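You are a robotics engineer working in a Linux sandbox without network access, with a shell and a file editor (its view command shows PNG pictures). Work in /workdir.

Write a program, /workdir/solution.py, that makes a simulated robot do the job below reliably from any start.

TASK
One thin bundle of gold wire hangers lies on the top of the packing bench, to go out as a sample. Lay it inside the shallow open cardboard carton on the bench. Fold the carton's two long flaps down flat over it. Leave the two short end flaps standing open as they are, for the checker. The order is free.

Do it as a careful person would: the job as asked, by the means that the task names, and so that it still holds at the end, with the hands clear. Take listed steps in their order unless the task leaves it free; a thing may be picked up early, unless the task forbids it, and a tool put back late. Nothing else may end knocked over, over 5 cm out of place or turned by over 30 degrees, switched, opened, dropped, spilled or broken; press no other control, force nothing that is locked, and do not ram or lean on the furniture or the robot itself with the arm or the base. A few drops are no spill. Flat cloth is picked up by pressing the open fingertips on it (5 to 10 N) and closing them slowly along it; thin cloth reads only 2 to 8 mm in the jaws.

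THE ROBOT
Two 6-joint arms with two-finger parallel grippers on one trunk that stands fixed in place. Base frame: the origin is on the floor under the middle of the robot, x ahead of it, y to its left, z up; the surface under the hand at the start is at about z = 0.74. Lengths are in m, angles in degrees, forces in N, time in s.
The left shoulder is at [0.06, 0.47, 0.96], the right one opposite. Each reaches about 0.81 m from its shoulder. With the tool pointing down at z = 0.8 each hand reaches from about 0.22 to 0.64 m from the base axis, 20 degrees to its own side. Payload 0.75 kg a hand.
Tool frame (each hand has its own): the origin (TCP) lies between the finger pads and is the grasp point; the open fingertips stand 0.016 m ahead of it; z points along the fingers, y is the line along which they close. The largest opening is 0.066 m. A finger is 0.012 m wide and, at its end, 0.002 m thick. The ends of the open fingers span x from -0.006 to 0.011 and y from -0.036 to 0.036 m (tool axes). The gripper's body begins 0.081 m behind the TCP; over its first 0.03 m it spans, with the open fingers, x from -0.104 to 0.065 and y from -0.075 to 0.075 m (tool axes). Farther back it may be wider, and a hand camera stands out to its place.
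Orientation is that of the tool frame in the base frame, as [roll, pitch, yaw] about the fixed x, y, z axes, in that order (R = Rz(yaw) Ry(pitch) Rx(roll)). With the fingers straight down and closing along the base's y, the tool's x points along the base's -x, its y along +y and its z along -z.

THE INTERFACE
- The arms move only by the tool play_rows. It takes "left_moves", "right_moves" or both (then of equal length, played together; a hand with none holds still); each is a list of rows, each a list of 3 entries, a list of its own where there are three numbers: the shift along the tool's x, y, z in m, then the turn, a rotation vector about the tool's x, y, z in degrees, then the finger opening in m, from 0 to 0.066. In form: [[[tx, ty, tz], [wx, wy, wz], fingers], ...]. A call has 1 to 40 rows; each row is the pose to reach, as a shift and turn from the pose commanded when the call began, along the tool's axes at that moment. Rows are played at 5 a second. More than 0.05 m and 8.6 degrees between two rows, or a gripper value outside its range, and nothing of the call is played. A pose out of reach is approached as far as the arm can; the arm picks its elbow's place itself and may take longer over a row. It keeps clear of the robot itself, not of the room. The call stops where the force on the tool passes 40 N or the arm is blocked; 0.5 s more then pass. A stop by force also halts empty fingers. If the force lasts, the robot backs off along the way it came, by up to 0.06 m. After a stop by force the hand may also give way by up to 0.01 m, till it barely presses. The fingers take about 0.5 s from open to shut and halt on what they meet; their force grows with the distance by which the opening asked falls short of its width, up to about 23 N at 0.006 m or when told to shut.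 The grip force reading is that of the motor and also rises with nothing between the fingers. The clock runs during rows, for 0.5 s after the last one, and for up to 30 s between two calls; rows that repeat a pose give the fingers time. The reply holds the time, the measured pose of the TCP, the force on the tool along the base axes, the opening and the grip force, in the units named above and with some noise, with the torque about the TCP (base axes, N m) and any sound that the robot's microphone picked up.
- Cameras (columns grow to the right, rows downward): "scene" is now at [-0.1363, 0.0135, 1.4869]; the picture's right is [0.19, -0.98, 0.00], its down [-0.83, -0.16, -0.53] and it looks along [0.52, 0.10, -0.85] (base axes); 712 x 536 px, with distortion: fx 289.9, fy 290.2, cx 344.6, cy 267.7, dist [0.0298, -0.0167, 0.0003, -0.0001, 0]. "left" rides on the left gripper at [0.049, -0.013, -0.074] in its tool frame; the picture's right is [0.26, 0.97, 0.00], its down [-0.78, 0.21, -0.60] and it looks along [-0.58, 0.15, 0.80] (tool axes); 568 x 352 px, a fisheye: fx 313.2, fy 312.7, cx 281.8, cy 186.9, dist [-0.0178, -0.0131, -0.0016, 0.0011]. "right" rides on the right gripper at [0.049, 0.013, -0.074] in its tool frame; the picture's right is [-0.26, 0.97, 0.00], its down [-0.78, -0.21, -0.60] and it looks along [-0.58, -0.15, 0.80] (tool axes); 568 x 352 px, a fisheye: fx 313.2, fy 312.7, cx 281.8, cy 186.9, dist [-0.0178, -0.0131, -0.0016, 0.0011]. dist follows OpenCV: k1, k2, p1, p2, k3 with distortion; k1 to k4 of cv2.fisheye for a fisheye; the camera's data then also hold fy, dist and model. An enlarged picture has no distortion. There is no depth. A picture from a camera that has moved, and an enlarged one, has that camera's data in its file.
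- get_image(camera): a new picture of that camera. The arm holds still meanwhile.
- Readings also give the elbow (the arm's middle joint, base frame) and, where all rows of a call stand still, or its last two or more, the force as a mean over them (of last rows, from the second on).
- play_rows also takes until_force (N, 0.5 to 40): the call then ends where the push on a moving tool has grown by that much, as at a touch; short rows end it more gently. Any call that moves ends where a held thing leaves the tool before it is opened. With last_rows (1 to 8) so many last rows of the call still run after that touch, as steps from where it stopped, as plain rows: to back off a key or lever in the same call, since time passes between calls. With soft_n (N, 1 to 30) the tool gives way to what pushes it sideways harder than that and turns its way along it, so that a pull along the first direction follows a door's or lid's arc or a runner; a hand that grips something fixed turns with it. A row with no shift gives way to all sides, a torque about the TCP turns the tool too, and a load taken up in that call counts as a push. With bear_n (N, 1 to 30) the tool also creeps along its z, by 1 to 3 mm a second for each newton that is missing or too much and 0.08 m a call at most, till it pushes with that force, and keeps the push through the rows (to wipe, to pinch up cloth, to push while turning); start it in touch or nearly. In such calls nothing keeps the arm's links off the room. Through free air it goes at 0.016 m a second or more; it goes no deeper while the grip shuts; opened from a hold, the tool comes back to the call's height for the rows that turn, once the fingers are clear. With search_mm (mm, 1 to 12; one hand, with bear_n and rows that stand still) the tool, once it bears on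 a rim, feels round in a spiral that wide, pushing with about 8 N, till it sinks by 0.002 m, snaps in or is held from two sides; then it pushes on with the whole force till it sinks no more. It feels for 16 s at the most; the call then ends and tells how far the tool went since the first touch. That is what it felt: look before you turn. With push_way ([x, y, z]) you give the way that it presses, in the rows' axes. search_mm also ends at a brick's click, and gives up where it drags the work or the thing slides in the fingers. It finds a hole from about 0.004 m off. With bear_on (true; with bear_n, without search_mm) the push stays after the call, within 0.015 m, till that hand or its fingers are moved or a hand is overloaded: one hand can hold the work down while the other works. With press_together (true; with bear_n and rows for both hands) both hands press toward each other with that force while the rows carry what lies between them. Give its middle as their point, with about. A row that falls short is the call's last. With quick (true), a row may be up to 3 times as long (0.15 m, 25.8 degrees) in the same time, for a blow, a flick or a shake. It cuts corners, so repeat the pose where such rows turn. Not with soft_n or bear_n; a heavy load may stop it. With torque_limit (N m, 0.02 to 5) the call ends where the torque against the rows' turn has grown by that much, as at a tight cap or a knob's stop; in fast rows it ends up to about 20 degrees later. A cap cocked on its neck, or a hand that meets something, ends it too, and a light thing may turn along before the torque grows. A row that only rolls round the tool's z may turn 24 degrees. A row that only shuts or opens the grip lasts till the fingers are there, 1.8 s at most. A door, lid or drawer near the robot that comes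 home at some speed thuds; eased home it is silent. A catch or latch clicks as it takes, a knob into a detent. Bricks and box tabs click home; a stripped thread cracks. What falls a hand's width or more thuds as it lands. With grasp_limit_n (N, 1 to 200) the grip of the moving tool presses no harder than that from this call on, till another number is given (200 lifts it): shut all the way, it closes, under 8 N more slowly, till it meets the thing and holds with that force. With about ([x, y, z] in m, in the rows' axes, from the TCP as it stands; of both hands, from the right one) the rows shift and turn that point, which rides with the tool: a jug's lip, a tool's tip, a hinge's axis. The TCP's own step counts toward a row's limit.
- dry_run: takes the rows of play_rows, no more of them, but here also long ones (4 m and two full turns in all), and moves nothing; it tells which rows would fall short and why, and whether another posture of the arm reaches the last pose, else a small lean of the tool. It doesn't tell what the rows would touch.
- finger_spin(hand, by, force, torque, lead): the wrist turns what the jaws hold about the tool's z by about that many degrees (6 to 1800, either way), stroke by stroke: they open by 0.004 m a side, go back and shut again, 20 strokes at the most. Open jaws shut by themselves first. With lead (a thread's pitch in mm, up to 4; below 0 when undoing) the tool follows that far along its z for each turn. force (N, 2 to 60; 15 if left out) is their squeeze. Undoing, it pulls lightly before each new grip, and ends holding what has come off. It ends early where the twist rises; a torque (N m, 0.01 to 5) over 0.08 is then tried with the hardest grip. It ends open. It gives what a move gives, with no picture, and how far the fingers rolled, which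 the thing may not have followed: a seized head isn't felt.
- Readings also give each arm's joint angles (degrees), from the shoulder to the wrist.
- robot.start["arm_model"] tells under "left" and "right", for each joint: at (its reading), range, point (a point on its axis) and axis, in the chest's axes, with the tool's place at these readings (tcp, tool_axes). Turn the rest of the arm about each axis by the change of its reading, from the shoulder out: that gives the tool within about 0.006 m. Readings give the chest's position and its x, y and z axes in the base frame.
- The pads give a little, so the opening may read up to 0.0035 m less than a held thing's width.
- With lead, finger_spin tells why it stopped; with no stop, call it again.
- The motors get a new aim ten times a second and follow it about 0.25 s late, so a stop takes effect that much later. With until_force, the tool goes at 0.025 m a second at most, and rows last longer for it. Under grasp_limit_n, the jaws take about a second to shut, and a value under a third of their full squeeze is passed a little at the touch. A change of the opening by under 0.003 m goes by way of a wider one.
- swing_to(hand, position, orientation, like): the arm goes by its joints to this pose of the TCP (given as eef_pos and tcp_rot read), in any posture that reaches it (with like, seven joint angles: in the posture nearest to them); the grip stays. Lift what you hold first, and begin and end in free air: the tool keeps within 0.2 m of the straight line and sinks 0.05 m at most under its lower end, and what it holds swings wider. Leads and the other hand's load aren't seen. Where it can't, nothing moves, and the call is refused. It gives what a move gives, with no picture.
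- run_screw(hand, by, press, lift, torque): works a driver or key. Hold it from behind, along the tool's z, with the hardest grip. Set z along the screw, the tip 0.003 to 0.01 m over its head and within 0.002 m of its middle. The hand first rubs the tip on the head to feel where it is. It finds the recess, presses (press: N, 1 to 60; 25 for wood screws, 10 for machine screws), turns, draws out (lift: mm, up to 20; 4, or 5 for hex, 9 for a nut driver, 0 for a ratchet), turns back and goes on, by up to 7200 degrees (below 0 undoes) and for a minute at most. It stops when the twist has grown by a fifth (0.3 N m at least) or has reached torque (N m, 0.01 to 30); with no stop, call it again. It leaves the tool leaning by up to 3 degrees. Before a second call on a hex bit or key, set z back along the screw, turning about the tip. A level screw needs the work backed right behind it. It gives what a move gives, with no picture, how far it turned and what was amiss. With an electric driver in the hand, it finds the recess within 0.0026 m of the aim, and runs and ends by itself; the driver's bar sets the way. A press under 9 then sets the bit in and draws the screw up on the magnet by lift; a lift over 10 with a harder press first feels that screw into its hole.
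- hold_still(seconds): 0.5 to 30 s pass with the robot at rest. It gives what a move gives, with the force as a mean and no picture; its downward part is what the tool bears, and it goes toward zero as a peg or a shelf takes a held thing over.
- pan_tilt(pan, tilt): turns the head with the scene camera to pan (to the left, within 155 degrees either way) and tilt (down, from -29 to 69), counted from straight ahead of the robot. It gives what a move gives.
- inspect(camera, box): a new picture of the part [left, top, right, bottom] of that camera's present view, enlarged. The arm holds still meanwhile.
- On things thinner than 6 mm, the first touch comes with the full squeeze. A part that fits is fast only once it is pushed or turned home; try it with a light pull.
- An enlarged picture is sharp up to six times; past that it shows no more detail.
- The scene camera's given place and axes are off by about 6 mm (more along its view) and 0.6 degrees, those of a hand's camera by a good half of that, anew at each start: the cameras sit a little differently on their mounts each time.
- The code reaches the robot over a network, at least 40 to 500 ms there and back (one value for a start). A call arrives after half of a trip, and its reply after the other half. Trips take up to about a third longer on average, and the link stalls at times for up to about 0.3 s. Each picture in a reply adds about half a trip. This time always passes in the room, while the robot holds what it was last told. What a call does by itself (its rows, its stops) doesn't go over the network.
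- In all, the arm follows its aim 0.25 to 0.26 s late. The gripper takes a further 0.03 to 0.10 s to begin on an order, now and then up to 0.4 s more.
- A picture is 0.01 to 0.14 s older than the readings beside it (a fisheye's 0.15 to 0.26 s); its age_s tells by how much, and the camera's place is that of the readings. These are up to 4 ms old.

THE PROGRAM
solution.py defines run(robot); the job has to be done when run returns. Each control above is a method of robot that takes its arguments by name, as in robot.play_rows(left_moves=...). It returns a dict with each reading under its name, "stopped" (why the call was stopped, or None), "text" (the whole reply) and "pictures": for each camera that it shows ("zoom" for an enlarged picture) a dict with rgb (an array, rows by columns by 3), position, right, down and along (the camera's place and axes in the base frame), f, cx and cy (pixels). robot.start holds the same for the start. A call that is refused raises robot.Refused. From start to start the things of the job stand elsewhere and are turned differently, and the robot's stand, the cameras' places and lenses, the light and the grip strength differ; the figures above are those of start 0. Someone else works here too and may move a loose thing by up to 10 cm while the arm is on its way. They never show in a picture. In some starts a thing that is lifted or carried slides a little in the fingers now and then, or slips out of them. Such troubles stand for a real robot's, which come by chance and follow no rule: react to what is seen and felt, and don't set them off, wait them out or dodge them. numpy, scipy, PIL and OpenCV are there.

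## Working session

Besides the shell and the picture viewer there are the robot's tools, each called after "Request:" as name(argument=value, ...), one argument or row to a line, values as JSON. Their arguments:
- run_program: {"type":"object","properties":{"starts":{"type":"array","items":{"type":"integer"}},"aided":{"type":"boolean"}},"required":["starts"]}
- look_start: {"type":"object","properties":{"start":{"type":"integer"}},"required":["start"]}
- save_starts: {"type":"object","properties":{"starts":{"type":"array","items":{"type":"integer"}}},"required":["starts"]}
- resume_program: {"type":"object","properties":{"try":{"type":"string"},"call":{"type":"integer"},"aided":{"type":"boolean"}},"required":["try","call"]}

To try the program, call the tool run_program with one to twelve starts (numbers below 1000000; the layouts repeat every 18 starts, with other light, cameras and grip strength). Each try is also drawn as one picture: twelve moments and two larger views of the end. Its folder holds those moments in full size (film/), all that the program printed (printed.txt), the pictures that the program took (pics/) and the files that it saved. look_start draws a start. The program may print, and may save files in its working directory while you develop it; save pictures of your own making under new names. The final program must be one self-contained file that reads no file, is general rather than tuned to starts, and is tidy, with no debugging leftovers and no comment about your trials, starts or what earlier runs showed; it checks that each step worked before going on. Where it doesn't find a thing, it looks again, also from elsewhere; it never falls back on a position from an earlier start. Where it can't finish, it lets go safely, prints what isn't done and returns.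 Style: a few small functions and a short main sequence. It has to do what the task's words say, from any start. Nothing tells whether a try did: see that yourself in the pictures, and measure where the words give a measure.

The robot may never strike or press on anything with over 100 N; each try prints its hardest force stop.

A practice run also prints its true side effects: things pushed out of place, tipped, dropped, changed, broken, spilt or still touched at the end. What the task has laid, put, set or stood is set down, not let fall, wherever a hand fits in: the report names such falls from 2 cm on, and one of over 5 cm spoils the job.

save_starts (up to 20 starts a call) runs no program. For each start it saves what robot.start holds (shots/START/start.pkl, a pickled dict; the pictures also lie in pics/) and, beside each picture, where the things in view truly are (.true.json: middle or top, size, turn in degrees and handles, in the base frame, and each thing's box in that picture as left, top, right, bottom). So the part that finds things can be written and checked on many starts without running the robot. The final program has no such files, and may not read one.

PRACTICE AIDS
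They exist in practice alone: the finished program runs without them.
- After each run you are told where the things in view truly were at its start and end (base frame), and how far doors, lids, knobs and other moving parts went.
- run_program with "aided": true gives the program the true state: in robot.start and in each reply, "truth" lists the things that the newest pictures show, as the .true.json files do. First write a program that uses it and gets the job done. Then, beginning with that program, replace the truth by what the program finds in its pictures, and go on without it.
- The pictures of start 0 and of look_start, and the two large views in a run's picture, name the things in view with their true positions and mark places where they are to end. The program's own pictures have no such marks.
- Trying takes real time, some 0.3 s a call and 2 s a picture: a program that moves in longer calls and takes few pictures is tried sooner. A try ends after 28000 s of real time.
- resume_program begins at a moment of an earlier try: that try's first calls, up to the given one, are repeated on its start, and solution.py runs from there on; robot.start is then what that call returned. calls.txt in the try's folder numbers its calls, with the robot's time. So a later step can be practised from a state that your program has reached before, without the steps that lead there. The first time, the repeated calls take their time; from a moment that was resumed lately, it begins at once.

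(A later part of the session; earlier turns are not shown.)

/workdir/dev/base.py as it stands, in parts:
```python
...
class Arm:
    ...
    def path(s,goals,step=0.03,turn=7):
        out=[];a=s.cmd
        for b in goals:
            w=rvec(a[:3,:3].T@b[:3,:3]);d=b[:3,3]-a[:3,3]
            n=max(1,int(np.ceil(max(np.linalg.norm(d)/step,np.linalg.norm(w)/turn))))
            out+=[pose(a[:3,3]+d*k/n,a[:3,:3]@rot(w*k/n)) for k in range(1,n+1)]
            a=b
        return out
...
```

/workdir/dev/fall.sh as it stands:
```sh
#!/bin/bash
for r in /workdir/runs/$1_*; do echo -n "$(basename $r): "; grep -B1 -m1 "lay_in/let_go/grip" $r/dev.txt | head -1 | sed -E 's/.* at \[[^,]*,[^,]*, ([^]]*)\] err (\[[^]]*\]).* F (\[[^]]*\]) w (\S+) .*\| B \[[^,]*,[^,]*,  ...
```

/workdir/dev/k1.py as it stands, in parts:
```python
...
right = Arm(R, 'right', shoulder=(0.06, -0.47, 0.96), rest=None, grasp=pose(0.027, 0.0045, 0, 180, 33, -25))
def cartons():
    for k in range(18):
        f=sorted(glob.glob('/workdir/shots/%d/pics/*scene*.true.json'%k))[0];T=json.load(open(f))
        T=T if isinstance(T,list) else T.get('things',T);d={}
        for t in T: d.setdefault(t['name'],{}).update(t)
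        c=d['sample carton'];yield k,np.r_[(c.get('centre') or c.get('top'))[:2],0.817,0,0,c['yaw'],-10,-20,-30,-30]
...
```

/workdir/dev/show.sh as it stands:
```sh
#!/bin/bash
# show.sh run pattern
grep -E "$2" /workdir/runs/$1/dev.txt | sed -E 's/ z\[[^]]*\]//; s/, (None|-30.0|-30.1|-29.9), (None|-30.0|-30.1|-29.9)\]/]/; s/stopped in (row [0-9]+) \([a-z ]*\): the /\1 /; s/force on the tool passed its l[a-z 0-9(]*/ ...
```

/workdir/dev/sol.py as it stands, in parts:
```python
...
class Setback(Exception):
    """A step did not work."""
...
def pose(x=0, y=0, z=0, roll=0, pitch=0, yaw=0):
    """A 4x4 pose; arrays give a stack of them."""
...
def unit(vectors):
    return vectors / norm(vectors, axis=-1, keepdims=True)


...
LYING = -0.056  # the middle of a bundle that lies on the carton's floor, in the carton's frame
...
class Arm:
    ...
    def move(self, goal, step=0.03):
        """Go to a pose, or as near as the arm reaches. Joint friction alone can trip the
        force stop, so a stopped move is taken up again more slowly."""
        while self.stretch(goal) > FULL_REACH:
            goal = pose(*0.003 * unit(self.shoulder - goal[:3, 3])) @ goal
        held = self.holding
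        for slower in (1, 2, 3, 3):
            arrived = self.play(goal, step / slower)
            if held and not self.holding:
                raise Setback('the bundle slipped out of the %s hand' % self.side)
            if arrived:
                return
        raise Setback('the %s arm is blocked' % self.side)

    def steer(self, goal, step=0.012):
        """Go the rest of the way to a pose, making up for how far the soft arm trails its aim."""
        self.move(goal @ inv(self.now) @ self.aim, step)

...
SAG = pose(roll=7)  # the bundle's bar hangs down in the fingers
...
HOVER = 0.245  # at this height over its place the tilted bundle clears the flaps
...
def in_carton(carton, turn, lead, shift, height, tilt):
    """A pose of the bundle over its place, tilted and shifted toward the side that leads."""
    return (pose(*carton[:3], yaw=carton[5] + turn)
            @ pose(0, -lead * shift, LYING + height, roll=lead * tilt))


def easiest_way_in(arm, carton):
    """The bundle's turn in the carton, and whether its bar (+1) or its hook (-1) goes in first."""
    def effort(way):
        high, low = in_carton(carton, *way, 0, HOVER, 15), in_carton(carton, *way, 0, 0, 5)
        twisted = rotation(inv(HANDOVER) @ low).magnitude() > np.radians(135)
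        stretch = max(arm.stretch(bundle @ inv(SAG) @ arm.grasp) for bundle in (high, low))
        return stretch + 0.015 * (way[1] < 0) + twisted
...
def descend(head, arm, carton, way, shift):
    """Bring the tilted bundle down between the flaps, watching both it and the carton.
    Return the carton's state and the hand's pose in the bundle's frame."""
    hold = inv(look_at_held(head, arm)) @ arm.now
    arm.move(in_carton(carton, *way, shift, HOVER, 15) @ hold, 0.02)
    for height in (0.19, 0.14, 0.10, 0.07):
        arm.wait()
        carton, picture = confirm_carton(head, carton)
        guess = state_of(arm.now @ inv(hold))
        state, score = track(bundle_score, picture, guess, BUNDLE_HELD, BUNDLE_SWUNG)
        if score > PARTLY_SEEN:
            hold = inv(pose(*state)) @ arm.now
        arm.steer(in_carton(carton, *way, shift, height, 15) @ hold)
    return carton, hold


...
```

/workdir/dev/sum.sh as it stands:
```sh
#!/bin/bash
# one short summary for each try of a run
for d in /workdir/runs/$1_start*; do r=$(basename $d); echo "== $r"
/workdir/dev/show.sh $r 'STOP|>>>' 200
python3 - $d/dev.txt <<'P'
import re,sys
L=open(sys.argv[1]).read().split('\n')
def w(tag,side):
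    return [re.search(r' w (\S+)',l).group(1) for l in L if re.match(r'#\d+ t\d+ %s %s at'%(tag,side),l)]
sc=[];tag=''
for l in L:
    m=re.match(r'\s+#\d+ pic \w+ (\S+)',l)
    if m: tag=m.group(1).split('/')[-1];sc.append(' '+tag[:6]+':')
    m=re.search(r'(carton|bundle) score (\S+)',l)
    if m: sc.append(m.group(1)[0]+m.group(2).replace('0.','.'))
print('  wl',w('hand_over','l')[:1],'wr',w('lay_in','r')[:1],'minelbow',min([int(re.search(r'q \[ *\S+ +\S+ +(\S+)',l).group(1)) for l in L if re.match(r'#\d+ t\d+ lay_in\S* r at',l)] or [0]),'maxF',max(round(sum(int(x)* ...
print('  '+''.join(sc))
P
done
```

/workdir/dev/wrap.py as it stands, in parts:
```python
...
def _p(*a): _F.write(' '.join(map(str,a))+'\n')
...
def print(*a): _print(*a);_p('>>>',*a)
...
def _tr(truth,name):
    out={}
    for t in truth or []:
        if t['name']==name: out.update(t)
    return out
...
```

Request:
run_program(
  starts=[88,81],
  aided=true,
)

```text
start 88: the program ran to its end; ended at 36 s after 18 calls; force stops 0; side effects: none; picture: runs/024_start88/film.png
truly, at the start (base frame, m): thin hanger bundle middle [0.428, 0.503, 0.754], turned -90.0 degrees; sample carton top [0.447, -0.008, 0.748], turned 130.0 degrees; sample carton back flap middle [0.362, -0.079, 0.864], turned to -10.0 degrees (shut 90.0, open 0.0); sample carton front flap middle [0.538, 0.068, 0.862], turned to -20.0 degrees (shut 90.0, open 0.0); sample carton right flap middle [0.297, 0.172, 0.853], turned to -30.0 degrees (shut 90.0, open 0.0); sample carton middle [0.447, -0.008, 0.777], turned 130.0 degrees; sample carton left flap middle [0.597, -0.188, 0.853], turned to -30.0 degrees (shut 90.0, open 0.0); marker pen middle [0.46, 0.305, 0.749], turned -35.0 degrees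; old returns label middle [0.5, -0.46, 1.011], turned -86.0 degrees; rubber stamp middle [0.55, 0.3, 0.779], turned -90.0 degrees
truly, at the end (base frame, m): thin hanger bundle middle [0.428, 0.503, 0.754], turned -90.0 degrees; sample carton top [0.447, -0.008, 0.748], turned 130.0 degrees; sample carton back flap middle [0.362, -0.079, 0.864], turned to -10.0 degrees (shut 90.0, open 0.0); sample carton front flap middle [0.538, 0.068, 0.862], turned to -20.0 degrees (shut 90.0, open 0.0); sample carton left flap middle [0.597, -0.188, 0.853], turned to -30.0 degrees (shut 90.0, open 0.0); sample carton middle [0.447, -0.008, 0.777], turned 130.0 degrees; old returns label middle [0.5, -0.46, 1.011], turned -86.0 degrees; sample carton right flap middle [0.297, 0.172, 0.853], turned to -30.0 degrees (shut 90.0, open 0.0); lot card middle [0.465, 0.435, 0.74], turned -87.0 degrees; marker pen middle [0.46, 0.305, 0.749], turned -35.0 degrees; rubber stamp middle [0.55, 0.3, 0.779], turned -90.0 degrees; sponge middle [0.58, 0.485, 0.756]; sealed cardboard box middle [0.598, -0.522, 0.942], turned -92.0 degrees
truly, parts that move: sample carton back flap turns from 90 (shut) to 0 (open) degrees: -10 at the start, -10 to -10 on the way, -10 at the end; sample carton front flap turns from 90 (shut) to 0 (open) degrees: -20 at the start, -20 to -20 on the way, -20 at the end; sample carton right flap turns from 90 (shut) to 0 (open) degrees: -30 at the start, -30 to -30 on the way, -30 at the end; sample carton left flap turns from 90 (shut) to 0 (open) degrees: -30 at the start, -30 to -30 on the way, -30 at the end

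start 81: the program ran to its end; ended at 42 s after 18 calls; force stops 0; side effects: none; picture: runs/024_start81/film.png
truly, at the start (base frame, m): thin hanger bundle middle [0.378, 0.503, 0.754], turned -90.0 degrees; sample carton top [0.44, -0.05, 0.748], turned -47.0 degrees; sample carton back flap middle [0.521, 0.026, 0.864], turned to -10.0 degrees (shut 90.0, open 0.0); sample carton front flap middle [0.353, -0.131, 0.862], turned to -20.0 degrees (shut 90.0, open 0.0); sample carton left flap middle [0.281, 0.122, 0.853], turned to -30.0 degrees (shut 90.0, open 0.0); sample carton middle [0.44, -0.05, 0.777], turned -47.0 degrees; old returns label middle [0.45, -0.46, 1.011], turned -86.0 degrees; sample carton right flap middle [0.599, -0.222, 0.853], turned to -30.0 degrees (shut 90.0, open 0.0); marker pen middle [0.41, 0.305, 0.749], turned -35.0 degrees; rubber stamp middle [0.5, 0.3, 0.779], turned -90.0 degrees; print key middle [0.659, 0.312, 0.832], slid to -0.0 (shut 0.0, open 0.003); lot card middle [0.415, 0.435, 0.74], turned -87.0 degrees; sealed cardboard box middle [0.548, -0.522, 0.942], turned -92.0 degrees
truly, at the end (base frame, m): thin hanger bundle middle [0.378, 0.503, 0.754], turned -90.0 degrees; sample carton top [0.44, -0.05, 0.748], turned -47.0 degrees; sample carton back flap middle [0.521, 0.026, 0.864], turned to -10.0 degrees (shut 90.0, open 0.0); sample carton front flap middle [0.353, -0.131, 0.862], turned to -20.0 degrees (shut 90.0, open 0.0); sample carton middle [0.44, -0.05, 0.777], turned -47.0 degrees; sample carton right flap middle [0.599, -0.222, 0.853], turned to -30.0 degrees (shut 90.0, open 0.0); sample carton left flap middle [0.281, 0.122, 0.853], turned to -30.0 degrees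 (shut 90.0, open 0.0); old returns label middle [0.45, -0.46, 1.011], turned -86.0 degrees; lot card middle [0.415, 0.435, 0.74], turned -87.0 degrees; marker pen middle [0.41, 0.305, 0.749], turned -35.0 degrees; sponge middle [0.53, 0.485, 0.756]; rubber stamp middle [0.5, 0.3, 0.779], turned -90.0 degrees; sealed cardboard box middle [0.548, -0.522, 0.942], turned -92.0 degrees; printer power switch middle [0.658, 0.377, 0.834], slid to 0.0 (shut 0.0, open 0.016); wire hanger middle [0.725, 0.015, 0.887], turned -90.0 degrees
truly, parts that move: sample carton back flap turns from 90 (shut) to 0 (open) degrees: -10 at the start, -10 to -10 on the way, -10 at the end; sample carton front flap turns from 90 (shut) to 0 (open) degrees: -20 at the start, -20 to -20 on the way, -20 at the end; sample carton left flap turns from 90 (shut) to 0 (open) degrees: -30 at the start, -30 to -30 on the way, -30 at the end; sample carton right flap turns from 90 (shut) to 0 (open) degrees: -30 at the start, -30 to -30 on the way, -30 at the end; print key slides from 0 (shut) to 3 (open) mm: -0 at the start, -0 to -0 on the way, -0 at the end; printer power switch slides from 0 (shut) to 16 (open) mm: 0 at the start, 0 to 0 on the way, 0 at the end
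```

```bash
cd /workdir && cp dev/sol.py solution.py; for r in runs/024_*; do echo $r; sed -E 's/stopped in //; s/\(right hand\): the force on the tool passed its limit//; s/; the commanded.*//; s/  +/ /g' $r/dev.txt | cut -c1-170; done
```

```text
runs/024_start81
start st 0.494 err [-3 0 4] F [-6.5, -6.4, -0.5] T [-0.31, 0.15, 0.0] q [48. 11.5 82. -0.1 86.3 0.5] 
out s0.03 t0 st 0.566 err [-2 -3 2] F [-14.7, -15.7, -7.6] T [0.08, -0.22, -0.03] q [47.6 30.4 53.2 -0.1 96.3 0. ] 
in s0.03 t0 st 0.498 err [ 3 2 -5] F [11.5, 15.0, 4.2] T [-0.28, 0.1, -0.04] q [47.6 13.7 80.6 -0.1 86.9 0. ] 
out s0.03 t15 st 0.567 err [ 0 -2 4] F [-15.9, -16.7, -8.3] T [0.17, -0.15, -0.01] q [ 47.6 30.7 52.4 -0.1 111.6 0. ] 
in s0.03 t15 st 0.498 err [ 3 2 -7] F [10.8, 13.5, 4.0] T [-0.08, 0.04, 0.0] q [47.6 13.8 80.8 0. 86.9 0. ] 
out s0.03 t-15 st 0.566 err [-4 -2 1] F [-14.4, -16.5, -7.1] T [-0.05, -0.01, -0.02] q [47.8 30.7 53. 0. 81.7 0.1] 
in s0.03 t-15 st 0.496 err [ 4 4 -9] F [11.5, 13.5, 1.8] T [0.21, -0.3, -0.06] q [47.6 13.7 81.3 0. 85.6 -0.1] 
out s0.008 t0 st 0.567 err [-1 -1 2] F [-15.9, -18.3, -8.7] T [0.24, -0.2, 0.01] q [47.7 30.9 52.3 0. 96.6 -0.1] 
in s0.008 t0 st 0.496 err [ 2 2 -7] F [11.9, 13.8, 4.2] T [-0.23, 0.22, -0.04] q [47.7 13.5 81.3 0. 86.3 0. ] 
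out s0.008 t15 st 0.567 err [-1 -1 2] F [-15.1, -17.0, -8.0] T [0.12, -0.26, 0.01] q [ 47.7 30.9 52.4 0. 111.4 -0.1] 
in s0.008 t15 st 0.496 err [ 2 2 -8] F [11.2, 14.4, 3.9] T [-0.24, 0.09, -0.01] q [47.7 13.6 81.4 0.1 86.2 -0.1] 
out s0.008 t-15 st 0.567 err [-2 -2 1] F [-15.7, -16.1, -7.0] T [-0.22, 0.06, -0.03] q [47.7 30.9 52.6 0.1 81.9 -0.1] 
in s0.008 t-15 st 0.495 err [ 2 2 -7] F [11.7, 13.7, 1.1] T [0.21, -0.17, -0.04] q [47.7 13.2 81.7 0. 85.8 -0.1] 
swing 0.505 15 st 0.565 err [-1 -1 -6] F [-15.3, -17.4, -8.3] T [0.29, -0.14, 0.0] q [ 47.7 31.3 53.4 -0.1 110.9 -0.1] 
swing 0.42 0 st 0.495 err [ 1 1 -16] F [12.7, 13.2, 3.3] T [-0.12, 0.2, 0.02] q [47.7 14.5 81.7 0. 86.4 -0.1] 
swing 0.505 -15 st 0.567 err [-2 -2 -8] F [-14.2, -15.9, -6.7] T [-0.05, 0.19, 0.01] q [47.7 31.7 52.7 0. 82. -0.1] 
swing 0.42 0 st 0.495 err [ 3 3 -16] F [11.9, 13.1, 0.8] T [0.23, -0.25, 0.01] q [47.7 14.5 81.7 0. 85.9 -0.1] 
runs/024_start88
start st 0.495 err [ 1 2 -7] F [12.2, 14.1, 5.1] T [-0.31, 0.16, 0.01] q [47.8 13.2 81.7 0.1 86. 0.1] 
out s0.03 t0 st 0.565 err [-2 -2 2] F [-16.8, -17.3, -10.9] T [0.15, -0.26, -0.08] q [47.6 30.3 53.4 0.1 96. 0. ] 
in s0.03 t0 st 0.497 err [ 2 3 -6] F [12.1, 13.8, 5.0] T [-0.31, 0.17, -0.02] q [47.7 13.4 81.2 0.1 86.2 0. ] 
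out s0.03 t15 st 0.567 err [-1 -1 3] F [-16.9, -18.4, -9.4] T [0.35, -0.21, 0.01] q [ 47.6 30.6 52.7 0.2 111.4 0. ] 
in s0.03 t15 st 0.497 err [ 2 2 -5] F [11.6, 13.0, 5.2] T [-0.07, 0.22, -0.01] q [47.7 13.5 81. 0.1 86.7 0. ] 
out s0.03 t-15 st 0.566 err [-2 -3 2] F [-16.1, -17.9, -10.0] T [0.21, -0.32, 0.0] q [47.6 30.6 52.9 0. 81.6 0. ] 
in s0.03 t-15 st 0.495 err [ 3 4 -7] F [12.3, 14.2, 3.5] T [0.21, -0.35, -0.02] q [47.7 13.3 81.5 0.2 85.5 -0.1] 
out s0.008 t0 st 0.566 err [-1 -2 3] F [-17.1, -19.3, -9.7] T [0.22, -0.31, -0.04] q [47.6 30.4 53.1 0.2 96.1 -0.1] 
in s0.008 t0 st 0.495 err [ 2 2 -7] F [13.3, 14.3, 5.3] T [-0.34, 0.18, -0.02] q [47.6 13.2 81.6 0.2 86. -0.1] 
out s0.008 t15 st 0.566 err [-1 -1 3] F [-16.0, -18.8, -9.2] T [0.34, -0.12, 0.01] q [ 47.6 30.4 53. 0.1 111. 0. ] 
in s0.008 t15 st 0.495 err [ 1 1 -6] F [12.8, 13.9, 4.6] T [-0.25, 0.27, 0.01] q [47.6 13.2 81.5 0.1 86.3 -0.1] 
out s0.008 t-15 st 0.567 err [-1 -2 2] F [-17.9, -18.8, -7.6] T [-0.14, -0.04, 0.0] q [47.6 30.9 52.3 0. 82. 0. ] 
in s0.008 t-15 st 0.496 err [ 3 3 -6] F [12.8, 13.5, 2.8] T [0.24, -0.3, 0.0] q [47.6 13.3 81.5 0.1 85.8 0. ] 
swing 0.505 15 st 0.566 err [ 0 -1 -6] F [-16.9, -19.8, -9.4] T [0.16, -0.32, -0.02] q [ 47.6 31.5 53.1 0. 111.1 0. ] 
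swing 0.42 0 st 0.495 err [ 2 1 -15] F [12.9, 14.5, 4.2] T [-0.24, 0.25, 0.02] q [47.6 14.3 81.7 -0.1 86.3 0. ] 
swing 0.505 -15 st 0.565 err [-2 -3 -9] F [-15.4, -18.5, -7.7] T [-0.34, 0.18, 0.0] q [47.6 31.4 53.5 -0.1 81.5 0. ] 
swing 0.42 0 st 0.495 err [ 3 3 -15] F [12.2, 13.5, 1.9] T [0.27, -0.3, -0.01] q [47.6 14.3 81.7 0. 85.6 0. ] 
```

```bash
cd /workdir && cat > dev/k2.py <<'E'
import sys;sys.path.insert(0,'dev')
from k1 import *
def joints(arm,f):
    w=(f@[0,0,-.2,1])[:3]-arm.shoulder;r=norm(w);L1,L2=.3057,.2998
    bend=np.arccos(np.clip((r*r-L1*L1-L2*L2)/(2*L1*L2),-1,1))
    el=np.arctan2(w[2],norm(w[:2]))-np.arctan2(L1*np.sin(bend),L2+L1*np.cos(bend))
    fore=np.r_[unit(w[:2])*np.cos(el),np.sin(el)]
    return np.degrees(bend)+11.3,np.degrees(np.arccos(fore@f[:3,2]))
if __name__=='__main__':
  for k,c in cartons():
    way=easiest_way_in(right,c)
    print(k,way,*['%3d/%3d'%joints(right,in_carton(c,*way,0,h,t)@inv(SAG)@right.grasp) for h,t in((.245,15),(.245,25),(.19,25),(.14,20),(.1,15),(.06,15),(.04,12),(.022,5),(.01,5),(.01,8))])
E
python3 dev/k2.py
```

```text
0 (0, 1)  92/ 46 100/ 33 106/ 25 106/ 25 104/ 26 105/ 22 103/ 24  98/ 31  98/ 30 100/ 26
1 (0, 1)  68/ 57  78/ 43  84/ 36  84/ 36  81/ 38  82/ 34  80/ 36  73/ 44  73/ 43  76/ 39
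2 (180, 1)  87/ 46  95/ 32 101/ 24 101/ 24 100/ 25 101/ 21  99/ 23  94/ 30  93/ 29  96/ 25
3 (0, 1)  58/ 67  70/ 54  77/ 47  76/ 47  73/ 49  74/ 45  71/ 47  63/ 55  63/ 54  66/ 50
4 (0, 1)  92/ 42  95/ 40 101/ 33 104/ 26 105/ 20 106/ 16 105/ 13 104/ 10 104/  8 104/  8
5 (0, -1)  87/ 58  94/ 46 100/ 37 101/ 36 100/ 37 101/ 32  99/ 34  95/ 41  94/ 40  97/ 36
6 (180, 1)  82/ 52  91/ 39  97/ 31  96/ 31  94/ 33  95/ 29  93/ 31  87/ 38  87/ 37  90/ 33
7 (0, 1)  67/ 59  78/ 45  84/ 38  84/ 38  81/ 40  82/ 36  79/ 38  72/ 46  72/ 45  75/ 41
8 (180, 1)  93/ 38  99/ 28 104/ 19 105/ 15 105/ 14 106/  8 104/  9 101/ 17 101/ 15 102/ 12
9 (0, 1)  62/ 71  74/ 59  80/ 52  79/ 52  76/ 53  77/ 50  75/ 51  67/ 58  67/ 57  70/ 53
10 (180, -1)  93/ 46  95/ 44 101/ 34 105/ 27 106/ 21 107/ 15 107/ 13 106/ 16 106/ 15 107/ 12
11 (0, -1)  72/ 75  82/ 63  89/ 55  89/ 54  86/ 56  88/ 51  85/ 53  78/ 60  78/ 59  81/ 55
12 (180, -1)  66/ 60  74/ 49  81/ 40  82/ 38  81/ 39  83/ 34  81/ 36  76/ 43  76/ 42  78/ 38
13 (180, 1)  80/ 46  83/ 45  89/ 38  91/ 31  92/ 26  93/ 21  93/ 18  92/ 16  92/ 15  92/ 15
14 (0, 1)  83/ 41  90/ 31  96/ 22  96/ 18  96/ 18  97/ 13  95/ 14  91/ 21  91/ 20  93/ 16
15 (0, 1)  80/ 58  90/ 46  95/ 39  95/ 39  93/ 40  94/ 36  92/ 38  85/ 44  85/ 43  88/ 40
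16 (180, 1)  51/ 71  65/ 57  72/ 50  71/ 50  67/ 53  69/ 49  65/ 51  56/ 59  56/ 58  60/ 54
17 (0, 1)  68/ 58  79/ 44  85/ 37  84/ 37  82/ 39  83/ 35  80/ 37  74/ 45  73/ 44  76/ 40
```

```bash
cd /workdir && python3 - <<'E'
s=open('dev/sol.py').read()
def rep(a,b):
    global s
    assert s.count(a)==1,(s.count(a),a)
    s=s.replace(a,b)
rep('''        """Go to a pose, or as near as the arm reaches. Joint friction alone can trip the
        force stop, so a stopped move is taken up again more slowly."""''',
'''        """Go to a pose, or as near as the arm reaches. Joint friction alone can trip the force
        stop, and the arm then sags: unless it hangs just under the goal, go on more slowly."""''')
rep('''            if arrived:
                return
        raise Setback('the %s arm is blocked' % self.side)''','''            miss = (self.now - goal)[:3, 3]
            if arrived or (norm(miss[:2]) < 0.012 and -0.055 < miss[2] < 0.005):
                return
        raise Setback('the %s arm is blocked' % self.side)''')
rep("in_carton(carton, *way, 0, HOVER, 15), in_carton","in_carton(carton, *way, 0, HOVER, 25), in_carton")
rep("arm.move(in_carton(carton, *way, shift, HOVER, 15) @ hold, 0.02)","arm.move(in_carton(carton, *way, shift, HOVER, 25) @ hold, 0.02)")
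rep("for height in (0.19, 0.14, 0.10, 0.07):","for height, tilt in ((0.19, 25), (0.14, 20), (0.10, 15), (0.07, 15)):")
rep("arm.steer(in_carton(carton, *way, shift, height, 15) @ hold)","arm.steer(in_carton(carton, *way, shift, height, tilt) @ hold)")
open('dev/sol.py','w').write(s)
E
cat dev/sol.py dev/wrap.py > solution.py; python3 dev/k2.py | awk '{print $1,$2,$3}' | tr '\n' ' '
```

```text
0 (0, 1) 1 (0, 1) 2 (180, 1) 3 (0, 1) 4 (0, 1) 5 (0, -1) 6 (180, 1) 7 (0, 1) 8 (180, 1) 9 (0, 1) 10 (180, -1) 11 (0, -1) 12 (180, -1) 13 (180, 1) 14 (0, 1) 15 (0, 1) 16 (180, 1) 17 (0, 1) 
```

Request:
run_program(
  starts=[88,106,124,142,93,99],
  aided=true,
)

```text
start 88: the program ran to its end; ended at 216 s after 116 calls; force stops 0; side effects: none; picture: runs/025_start88/film.png
truly, at the start (base frame, m): thin hanger bundle middle [0.428, 0.503, 0.754], turned -90.0 degrees; sample carton top [0.447, -0.008, 0.748], turned 130.0 degrees; sample carton back flap middle [0.362, -0.079, 0.864], turned to -10.0 degrees (shut 90.0, open 0.0); sample carton front flap middle [0.538, 0.068, 0.862], turned to -20.0 degrees (shut 90.0, open 0.0); sample carton right flap middle [0.297, 0.172, 0.853], turned to -30.0 degrees (shut 90.0, open 0.0); sample carton middle [0.447, -0.008, 0.777], turned 130.0 degrees; sample carton left flap middle [0.597, -0.188, 0.853], turned to -30.0 degrees (shut 90.0, open 0.0); marker pen middle [0.46, 0.305, 0.749], turned -35.0 degrees; old returns label middle [0.5, -0.46, 1.011], turned -86.0 degrees; rubber stamp middle [0.55, 0.3, 0.779], turned -90.0 degrees
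truly, at the end (base frame, m): thin hanger bundle middle [0.46, -0.003, 0.761], turned -50.0 degrees; sample carton back flap middle [0.414, -0.038, 0.817], turned to 90.0 degrees (shut 90.0, open 0.0); sample carton front flap middle [0.498, 0.034, 0.817], turned to 89.8 degrees (shut 90.0, open 0.0); old returns label middle [0.5, -0.46, 1.011], turned -86.0 degrees; sample carton right flap middle [0.303, 0.175, 0.853], turned to -30.1 degrees (shut 90.0, open 0.0); lot card middle [0.465, 0.435, 0.74], turned -87.0 degrees; marker pen middle [0.46, 0.305, 0.749], turned -35.0 degrees; rubber stamp middle [0.55, 0.3, 0.779], turned -90.0 degrees; sponge middle [0.58, 0.485, 0.756]
truly, parts that move: sample carton back flap turns from 90 (shut) to 0 (open) degrees: -10 at the start, -10 to 90.3 on the way, 90 at the end; sample carton front flap turns from 90 (shut) to 0 (open) degrees: -20 at the start, -20 to 90.1 on the way, 89.8 at the end; sample carton right flap turns from 90 (shut) to 0 (open) degrees: -30 at the start, -30.1 to -30 on the way, -30.1 at the end; sample carton left flap turns from 90 (shut) to 0 (open) degrees: -30 at the start, -30.1 to -30 on the way, -30.1 at the end; printer power switch slides from 0 (shut) to 16 (open) mm: 0 at the start, 0 to 0 on the way, 0 at the end; print key slides from 0 (shut) to 3 (open) mm: -0 at the start, -0 to -0 on the way, -0 at the end; label drawer slides from 0 (shut) to 340 (open) mm: 0 at the start, 0 to 0 on the way, 0 at the end; printer lid turns from 0 (shut) to 105 (open) degrees: -0 at the start, -0 to -0 on the way, -0 at the end
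Done: the bundle lies in the carton under the two folded long flaps.

start 106: the program ran to its end; ended at 231 s after 110 calls; force stops 0; side effects: none; picture: runs/025_start106/film.png
truly, at the start (base frame, m): thin hanger bundle middle [0.428, 0.503, 0.754], turned -90.0 degrees; sample carton top [0.447, -0.008, 0.748], turned 130.0 degrees; sample carton back flap middle [0.362, -0.079, 0.864], turned to -10.0 degrees (shut 90.0, open 0.0); sample carton front flap middle [0.538, 0.068, 0.862], turned to -20.0 degrees (shut 90.0, open 0.0); sample carton right flap middle [0.297, 0.172, 0.853], turned to -30.0 degrees (shut 90.0, open 0.0); sample carton middle [0.447, -0.008, 0.777], turned 130.0 degrees; sample carton left flap middle [0.597, -0.188, 0.853], turned to -30.0 degrees (shut 90.0, open 0.0); marker pen middle [0.46, 0.305, 0.749], turned -35.0 degrees; rubber stamp middle [0.55, 0.3, 0.779], turned -90.0 degrees; lot card middle [0.465, 0.435, 0.74], turned -87.0 degrees; old returns label middle [0.5, -0.46, 1.011], turned -86.0 degrees; print key middle [0.709, 0.312, 0.832], slid to -0.0 (shut 0.0, open 0.003)
truly, at the end (base frame, m): thin hanger bundle middle [0.458, -0.004, 0.761], turned -50.0 degrees; sample carton back flap middle [0.412, -0.039, 0.817], turned to 90.0 degrees (shut 90.0, open 0.0); sample carton front flap middle [0.497, 0.033, 0.817], turned to 89.8 degrees (shut 90.0, open 0.0); old returns label middle [0.5, -0.46, 1.011], turned -86.0 degrees; sample carton right flap middle [0.303, 0.176, 0.853], turned to -30.1 degrees (shut 90.0, open 0.0); lot card middle [0.465, 0.435, 0.74], turned -87.0 degrees; marker pen middle [0.46, 0.305, 0.749], turned -35.0 degrees; rubber stamp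 middle [0.55, 0.3, 0.779], turned -90.0 degrees; sponge middle [0.58, 0.485, 0.756]
truly, parts that move: sample carton back flap turns from 90 (shut) to 0 (open) degrees: -10 at the start, -10 to 90.1 on the way, 90 at the end; sample carton front flap turns from 90 (shut) to 0 (open) degrees: -20 at the start, -20 to 90.1 on the way, 89.8 at the end; sample carton right flap turns from 90 (shut) to 0 (open) degrees: -30 at the start, -30.1 to -30 on the way, -30.1 at the end; sample carton left flap turns from 90 (shut) to 0 (open) degrees: -30 at the start, -30.1 to -30 on the way, -30.1 at the end; print key slides from 0 (shut) to 3 (open) mm: -0 at the start, -0 to -0 on the way, -0 at the end; printer power switch slides from 0 (shut) to 16 (open) mm: 0 at the start, 0 to 0 on the way, 0 at the end; label drawer slides from 0 (shut) to 340 (open) mm: 0 at the start, 0 to 0 on the way, 0 at the end; printer lid turns from 0 (shut) to 105 (open) degrees: -0 at the start, -0 to -0 on the way, -0 at the end
Done: the bundle lies in the carton under the two folded long flaps.

start 124: the program ran to its end; ended at 277 s after 115 calls; force stops 0; side effects: none; picture: runs/025_start124/film.png
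truly, at the start (base frame, m): thin hanger bundle middle [0.428, 0.503, 0.754], turned -90.0 degrees; sample carton top [0.447, -0.008, 0.748], turned 130.0 degrees; sample carton back flap middle [0.362, -0.079, 0.864], turned to -10.0 degrees (shut 90.0, open 0.0); sample carton front flap middle [0.538, 0.068, 0.862], turned to -20.0 degrees (shut 90.0, open 0.0); sample carton right flap middle [0.297, 0.172, 0.853], turned to -30.0 degrees (shut 90.0, open 0.0); sample carton middle [0.447, -0.008, 0.777], turned 130.0 degrees; marker pen middle [0.46, 0.305, 0.749], turned -35.0 degrees; sample carton left flap middle [0.597, -0.188, 0.853], turned to -30.0 degrees (shut 90.0, open 0.0); rubber stamp middle [0.55, 0.3, 0.779], turned -90.0 degrees; lot card middle [0.465, 0.435, 0.74], turned -87.0 degrees; print key middle [0.709, 0.312, 0.832], slid to -0.0 (shut 0.0, open 0.003); printer power switch middle [0.708, 0.377, 0.834], slid to 0.0 (shut 0.0, open 0.016); sponge middle [0.58, 0.485, 0.756]
truly, at the end (base frame, m): thin hanger bundle middle [0.448, -0.002, 0.761], turned -48.0 degrees; sample carton back flap middle [0.408, -0.044, 0.817], turned to 90.0 degrees (shut 90.0, open 0.0); sample carton front flap middle [0.49, 0.03, 0.817], turned to 89.7 degrees (shut 90.0, open 0.0); old returns label middle [0.5, -0.46, 1.011], turned -86.0 degrees; sample carton right flap middle [0.292, 0.167, 0.853], turned to -30.5 degrees (shut 90.0, open 0.0); lot card middle [0.463, 0.434, 0.74], turned -87.0 degrees; marker pen middle [0.46, 0.305, 0.749], turned -35.0 degrees; rubber stamp middle [0.55, 0.3, 0.779], turned -90.0 degrees; sponge middle [0.58, 0.485, 0.756]
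truly, parts that move: sample carton back flap turns from 90 (shut) to 0 (open) degrees: -10 at the start, -10 to 90.1 on the way, 90 at the end; sample carton front flap turns from 90 (shut) to 0 (open) degrees: -20 at the start, -21 to 90.2 on the way, 89.7 at the end; sample carton right flap turns from 90 (shut) to 0 (open) degrees: -30 at the start, -30.5 to -30 on the way, -30.5 at the end; sample carton left flap turns from 90 (shut) to 0 (open) degrees: -30 at the start, -30.1 to -29.9 on the way, -30.1 at the end; print key slides from 0 (shut) to 3 (open) mm: -0 at the start, -0 to -0 on the way, -0 at the end; printer power switch slides from 0 (shut) to 16 (open) mm: 0 at the start, 0 to 0 on the way, 0 at the end; label drawer slides from 0 (shut) to 340 (open) mm: 0 at the start, 0 to 0 on the way, 0 at the end; printer lid turns from 0 (shut) to 105 (open) degrees: -0 at the start, -0 to -0 on the way, -0 at the end
Done: the bundle lies in the carton under the two folded long flaps.

start 142: the program ran to its end; ended at 231 s after 110 calls; force stops 0; side effects: none; picture: runs/025_start142/film.png
truly, at the start (base frame, m): thin hanger bundle middle [0.428, 0.503, 0.754], turned -90.0 degrees; sample carton top [0.447, -0.008, 0.748], turned 130.0 degrees; sample carton back flap middle [0.362, -0.079, 0.864], turned to -10.0 degrees (shut 90.0, open 0.0); sample carton front flap middle [0.538, 0.068, 0.862], turned to -20.0 degrees (shut 90.0, open 0.0); sample carton right flap middle [0.297, 0.172, 0.853], turned to -30.0 degrees (shut 90.0, open 0.0); sample carton middle [0.447, -0.008, 0.777], turned 130.0 degrees; sample carton left flap middle [0.597, -0.188, 0.853], turned to -30.0 degrees (shut 90.0, open 0.0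); marker pen middle [0.46, 0.305, 0.749], turned -35.0 degrees; old returns label middle [0.5, -0.46, 1.011], turned -86.0 degrees; rubber stamp middle [0.55, 0.3, 0.779], turned -90.0 degrees
truly, at the end (base frame, m): thin hanger bundle middle [0.454, -0.003, 0.761], turned -50.0 degrees; sample carton back flap middle [0.411, -0.041, 0.817], turned to 90.0 degrees (shut 90.0, open 0.0); sample carton front flap middle [0.495, 0.032, 0.817], turned to 89.8 degrees (shut 90.0, open 0.0); old returns label middle [0.5, -0.46, 1.011], turned -86.0 degrees; sample carton right flap middle [0.3, 0.173, 0.853], turned to -29.9 degrees (shut 90.0, open 0.0); lot card middle [0.467, 0.436, 0.74], turned -87.0 degrees; marker pen middle [0.46, 0.305, 0.749], turned -35.0 degrees; rubber stamp middle [0.55, 0.3, 0.779], turned -90.0 degrees; sponge middle [0.58, 0.485, 0.756]
truly, parts that move: sample carton back flap turns from 90 (shut) to 0 (open) degrees: -10 at the start, -10.8 to 90.2 on the way, 90 at the end; sample carton front flap turns from 90 (shut) to 0 (open) degrees: -20 at the start, -20.3 to 90.1 on the way, 89.8 at the end; sample carton right flap turns from 90 (shut) to 0 (open) degrees: -30 at the start, -30 to -29.8 on the way, -29.9 at the end; sample carton left flap turns from 90 (shut) to 0 (open) degrees: -30 at the start, -30.2 to -30 on the way, -30.2 at the end; printer power switch slides from 0 (shut) to 16 (open) mm: 0 at the start, 0 to 0 on the way, 0 at the end; print key slides from 0 (shut) to 3 (open) mm: -0 at the start, -0 to -0 on the way, -0 at the end; label drawer slides from 0 (shut) to 340 (open) mm: 0 at the start, 0 to 0 on the way, 0 at the end; printer lid turns from 0 (shut) to 105 (open) degrees: -0 at the start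, -0 to -0 on the way, -0 at the end
Done: the bundle lies in the carton under the two folded long flaps.

start 93: the program ran to its end; ended at 215 s after 116 calls; force stops 0; side effects: none; picture: runs/025_start93/film.png
truly, at the start (base frame, m): thin hanger bundle middle [0.378, 0.503, 0.754], turned -90.0 degrees; sample carton top [0.436, -0.009, 0.748], turned -52.0 degrees; sample carton back flap middle [0.524, 0.059, 0.864], turned to -10.0 degrees (shut 90.0, open 0.0); sample carton front flap middle [0.342, -0.082, 0.862], turned to -20.0 degrees (shut 90.0, open 0.0); sample carton left flap middle [0.293, 0.177, 0.853], turned to -30.0 degrees (shut 90.0, open 0.0); sample carton middle [0.436, -0.009, 0.777], turned -52.0 degrees; sample carton right flap middle [0.579, -0.195, 0.853], turned to -30.0 degrees (shut 90.0, open 0.0); marker pen middle [0.41, 0.305, 0.749], turned -35.0 degrees; rubber stamp middle [0.5, 0.3, 0.779], turned -90.0 degrees; lot card middle [0.415, 0.435, 0.74], turned -87.0 degrees
truly, at the end (base frame, m): thin hanger bundle middle [0.435, -0.004, 0.761], turned -52.0 degrees; sample carton back flap middle [0.482, 0.026, 0.817], turned to 89.7 degrees (shut 90.0, open 0.0); sample carton front flap middle [0.394, -0.043, 0.817], turned to 90.0 degrees (shut 90.0, open 0.0); old returns label middle [0.45, -0.46, 1.011], turned -86.0 degrees; sample carton left flap middle [0.294, 0.176, 0.853], turned to -30.0 degrees (shut 90.0, open 0.0); lot card middle [0.415, 0.435, 0.74], turned -87.0 degrees; marker pen middle [0.41, 0.305, 0.749], turned -35.0 degrees; rubber stamp middle [0.5, 0.3, 0.779], turned -90.0 degrees; sponge middle [0.53, 0.485, 0.756]; sealed cardboard box middle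 [0.548, -0.522, 0.942], turned -92.0 degrees; printer power switch middle [0.658, 0.377, 0.834], slid to 0.0 (shut 0.0, open 0.016)
truly, parts that move: sample carton back flap turns from 90 (shut) to 0 (open) degrees: -10 at the start, -10 to 90.3 on the way, 89.7 at the end; sample carton front flap turns from 90 (shut) to 0 (open) degrees: -20 at the start, -20.2 to 90.2 on the way, 90 at the end; sample carton left flap turns from 90 (shut) to 0 (open) degrees: -30 at the start, -30 to -29.9 on the way, -30 at the end; sample carton right flap turns from 90 (shut) to 0 (open) degrees: -30 at the start, -30.1 to -30 on the way, -30.1 at the end; printer power switch slides from 0 (shut) to 16 (open) mm: 0 at the start, 0 to 0 on the way, 0 at the end; print key slides from 0 (shut) to 3 (open) mm: -0 at the start, -0 to -0 on the way, -0 at the end; label drawer slides from 0 (shut) to 340 (open) mm: 0 at the start, 0 to 0 on the way, 0 at the end; printer lid turns from 0 (shut) to 105 (open) degrees: -0 at the start, -0 to -0 on the way, -0 at the end
Done: the bundle lies in the carton under the two folded long flaps.

start 99: the program ran to its end; ended at 215 s after 111 calls; force stops 0; side effects: none; picture: runs/025_start99/film.png
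truly, at the start (base frame, m): thin hanger bundle middle [0.378, 0.503, 0.754], turned -90.0 degrees; sample carton top [0.44, -0.05, 0.748], turned -47.0 degrees; sample carton back flap middle [0.521, 0.026, 0.864], turned to -10.0 degrees (shut 90.0, open 0.0); sample carton front flap middle [0.353, -0.131, 0.862], turned to -20.0 degrees (shut 90.0, open 0.0); sample carton left flap middle [0.281, 0.122, 0.853], turned to -30.0 degrees (shut 90.0, open 0.0); marker pen middle [0.41, 0.305, 0.749], turned -35.0 degrees; sample carton middle [0.44, -0.05, 0.777], turned -47.0 degrees; rubber stamp middle [0.5, 0.3, 0.779], turned -90.0 degrees; sample carton right flap middle [0.599, -0.222, 0.853], turned to -30.0 degrees (shut 90.0, open 0.0); print key middle [0.659, 0.312, 0.832], slid to -0.0 (shut 0.0, open 0.003); lot card middle [0.415, 0.435, 0.74], turned -87.0 degrees; printer power switch middle [0.658, 0.377, 0.834], slid to 0.0 (shut 0.0, open 0.016); sponge middle [0.53, 0.485, 0.756]; wire hanger middle [0.725, 0.015, 0.887], turned -90.0 degrees; label printer middle [0.7, 0.34, 0.784], turned -90.0 degrees; printer lid middle [0.739, 0.337, 0.833], turned to -0.0 degrees (shut 0.0, open 105.0)
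truly, at the end (base frame, m): thin hanger bundle middle [0.446, -0.047, 0.761], turned -47.0 degrees; sample carton back flap middle [0.484, -0.012, 0.817], turned to 89.7 degrees (shut 90.0, open 0.0); sample carton front flap middle [0.403, -0.087, 0.817], turned to 90.0 degrees (shut 90.0, open 0.0); old returns label middle [0.45, -0.46, 1.011], turned -86.0 degrees; lot card middle [0.418, 0.436, 0.74], turned -87.0 degrees; marker pen middle [0.41, 0.305, 0.749], turned -35.0 degrees; sponge middle [0.53, 0.485, 0.756]; sample carton left flap middle [0.285, 0.122, 0.853], turned to -30.0 degrees (shut 90.0, open 0.0); rubber stamp middle [0.5, 0.3, 0.779], turned -90.0 degrees; sealed cardboard box middle [0.548, -0.522, 0.942], turned -92.0 degrees; printer power switch middle [0.658, 0.377, 0.834], slid to 0.0 (shut 0.0, open 0.016)
truly, parts that move: sample carton back flap turns from 90 (shut) to 0 (open) degrees: -10 at the start, -10 to 90.1 on the way, 89.7 at the end; sample carton front flap turns from 90 (shut) to 0 (open) degrees: -20 at the start, -20 to 90.2 on the way, 90 at the end; sample carton left flap turns from 90 (shut) to 0 (open) degrees: -30 at the start, -30 to -30 on the way, -30 at the end; sample carton right flap turns from 90 (shut) to 0 (open) degrees: -30 at the start, -30 to -30 on the way, -30 at the end; print key slides from 0 (shut) to 3 (open) mm: -0 at the start, -0 to -0 on the way, -0 at the end; printer power switch slides from 0 (shut) to 16 (open) mm: 0 at the start, 0 to 0 on the way, 0 at the end; printer lid turns from 0 (shut) to 105 (open) degrees: -0 at the start, -0 to -0 on the way, -0 at the end; label drawer slides from 0 (shut) to 340 (open) mm: 0 at the start, 0 to 0 on the way, 0 at the end
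Done: the bundle lies in the carton under the two folded long flaps.
```

```bash
cd /workdir && dev/sum.sh 025 | grep -v "^   find" | cut -c1-200; dev/fall.sh 025
```

```text
== 025_start106
>>> Done: the bundle lies in the carton under the two folded long flaps.
  wl ['0.0086/33.4'] wr ['0.0072/33.2'] minelbow 45 maxF 30
== 025_start124
>>> Done: the bundle lies in the carton under the two folded long flaps.
  wl ['0.0083/33.0'] wr ['0.0082/32.6'] minelbow 42 maxF 30
== 025_start142
>>> Done: the bundle lies in the carton under the two folded long flaps.
  wl ['0.0083/26.5'] wr ['0.008/26.3'] minelbow 42 maxF 30
== 025_start88
>>> Done: the bundle lies in the carton under the two folded long flaps.
  wl ['0.0082/33.0'] wr ['0.0079/33.6'] minelbow 44 maxF 31
== 025_start93
>>> Done: the bundle lies in the carton under the two folded long flaps.
  wl ['0.0082/28.9'] wr ['0.0076/28.5'] minelbow 42 maxF 31
== 025_start99
>>> Done: the bundle lies in the carton under the two folded long flaps.
  wl ['0.0083/33.1'] wr ['0.008/32.5'] minelbow 50 maxF 28
025_start106: tcpz 0.771 err [ 1  1 14] F [-20 -18  14] w 0.0071/32.9 Bz 0.766 tilt 3
025_start124: tcpz 0.7709 err [ 3  2 17] F [-16 -16  16] w 0.0068/33.1 Bz 0.763 tilt 1
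025_start142: tcpz 0.7706 err [ 1  2 15] F [-20 -18  14] w 0.0069/26.3 Bz 0.766 tilt 3
025_start88: tcpz 0.771 err [ 2  2 18] F [-19 -18  16] w 0.0071/33.1 Bz 0.764 tilt 2
025_start93: tcpz 0.7632 err [ 1  3 13] F [-17 -17  15] w 0.0071/28.8 Bz 0.768 tilt 4
025_start99: tcpz 0.7634 err [ 1  2 14] F [-15 -14  15] w 0.0069/32.6 Bz 0.761 tilt 0
```

```bash
cd /workdir && cat > dev/inject.py <<'E'

# ================================================================ DEV FAULT INJECTION
_CASE={}
_fb=find_bundle;_fc=find_carton;_cc=confirm_carton;_desc=descend;_sweep=sweep;_follow=follow_carton;_run2=run
def _once(k):
    if _CASE.get(k): _CASE[k]-=1;_p('>>> inject',k);return True
def find_bundle(head):
    b=_fb(head)
    if _once('bundle_far'): return pose(0.03,-0.09,0)@b@pose(yaw=10)
    if _once('bundle_near'): return pose(0.03,0.03,0)@b@pose(yaw=-10)
    return b
def descend(head,arm,carton,way,shift):
    if _once('carton_far'): carton=carton+np.r_[0.05,-0.08,0,0,0,10,0,0,0,0]
    elif _once('rim_trailing'): shift-=0.028
    elif _once('rim_leading'): shift+=0.03
    c,h=_desc(head,arm,carton,way,shift)
    if _CASE.get('_off') is not None:
        off=_CASE.pop('_off');c=c.copy();c[:3]=in_carton(c,*way,off,-LYING,0)[:3,3]
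    return c,h
_fold=fold
def fold(head,arms,carton,flap,allowances):
    if _once('fold_far'): carton=carton+np.r_[-0.04,0.09,0,0,0,-10,0,0,0,0]
    return _fold(head,arms,carton,flap,allowances)
def run(robot):
    k=int(round(robot.start['truth'][0].get('_',0))) if 0 else None
    c=_tr(robot.start['truth'],'sample carton');yaw=round(c['yaw'])
    if abs(yaw+72)<1: _CASE.update(bundle_far=1,bundle_near=1,carton_far=1,fold_far=1)
    if abs(yaw-106)<2: _CASE.update(rim_trailing=1,_off=-0.028)
    if abs(yaw+116)<2: _CASE.update(rim_leading=1,_off=0.02)
    if abs(yaw-150)<2: _CASE.update(rim_trailing=1,_off=-0.028)
    _run2(robot)
E
cat dev/sol.py dev/wrap.py dev/inject.py > solution.py
```

```text
(no output)
```

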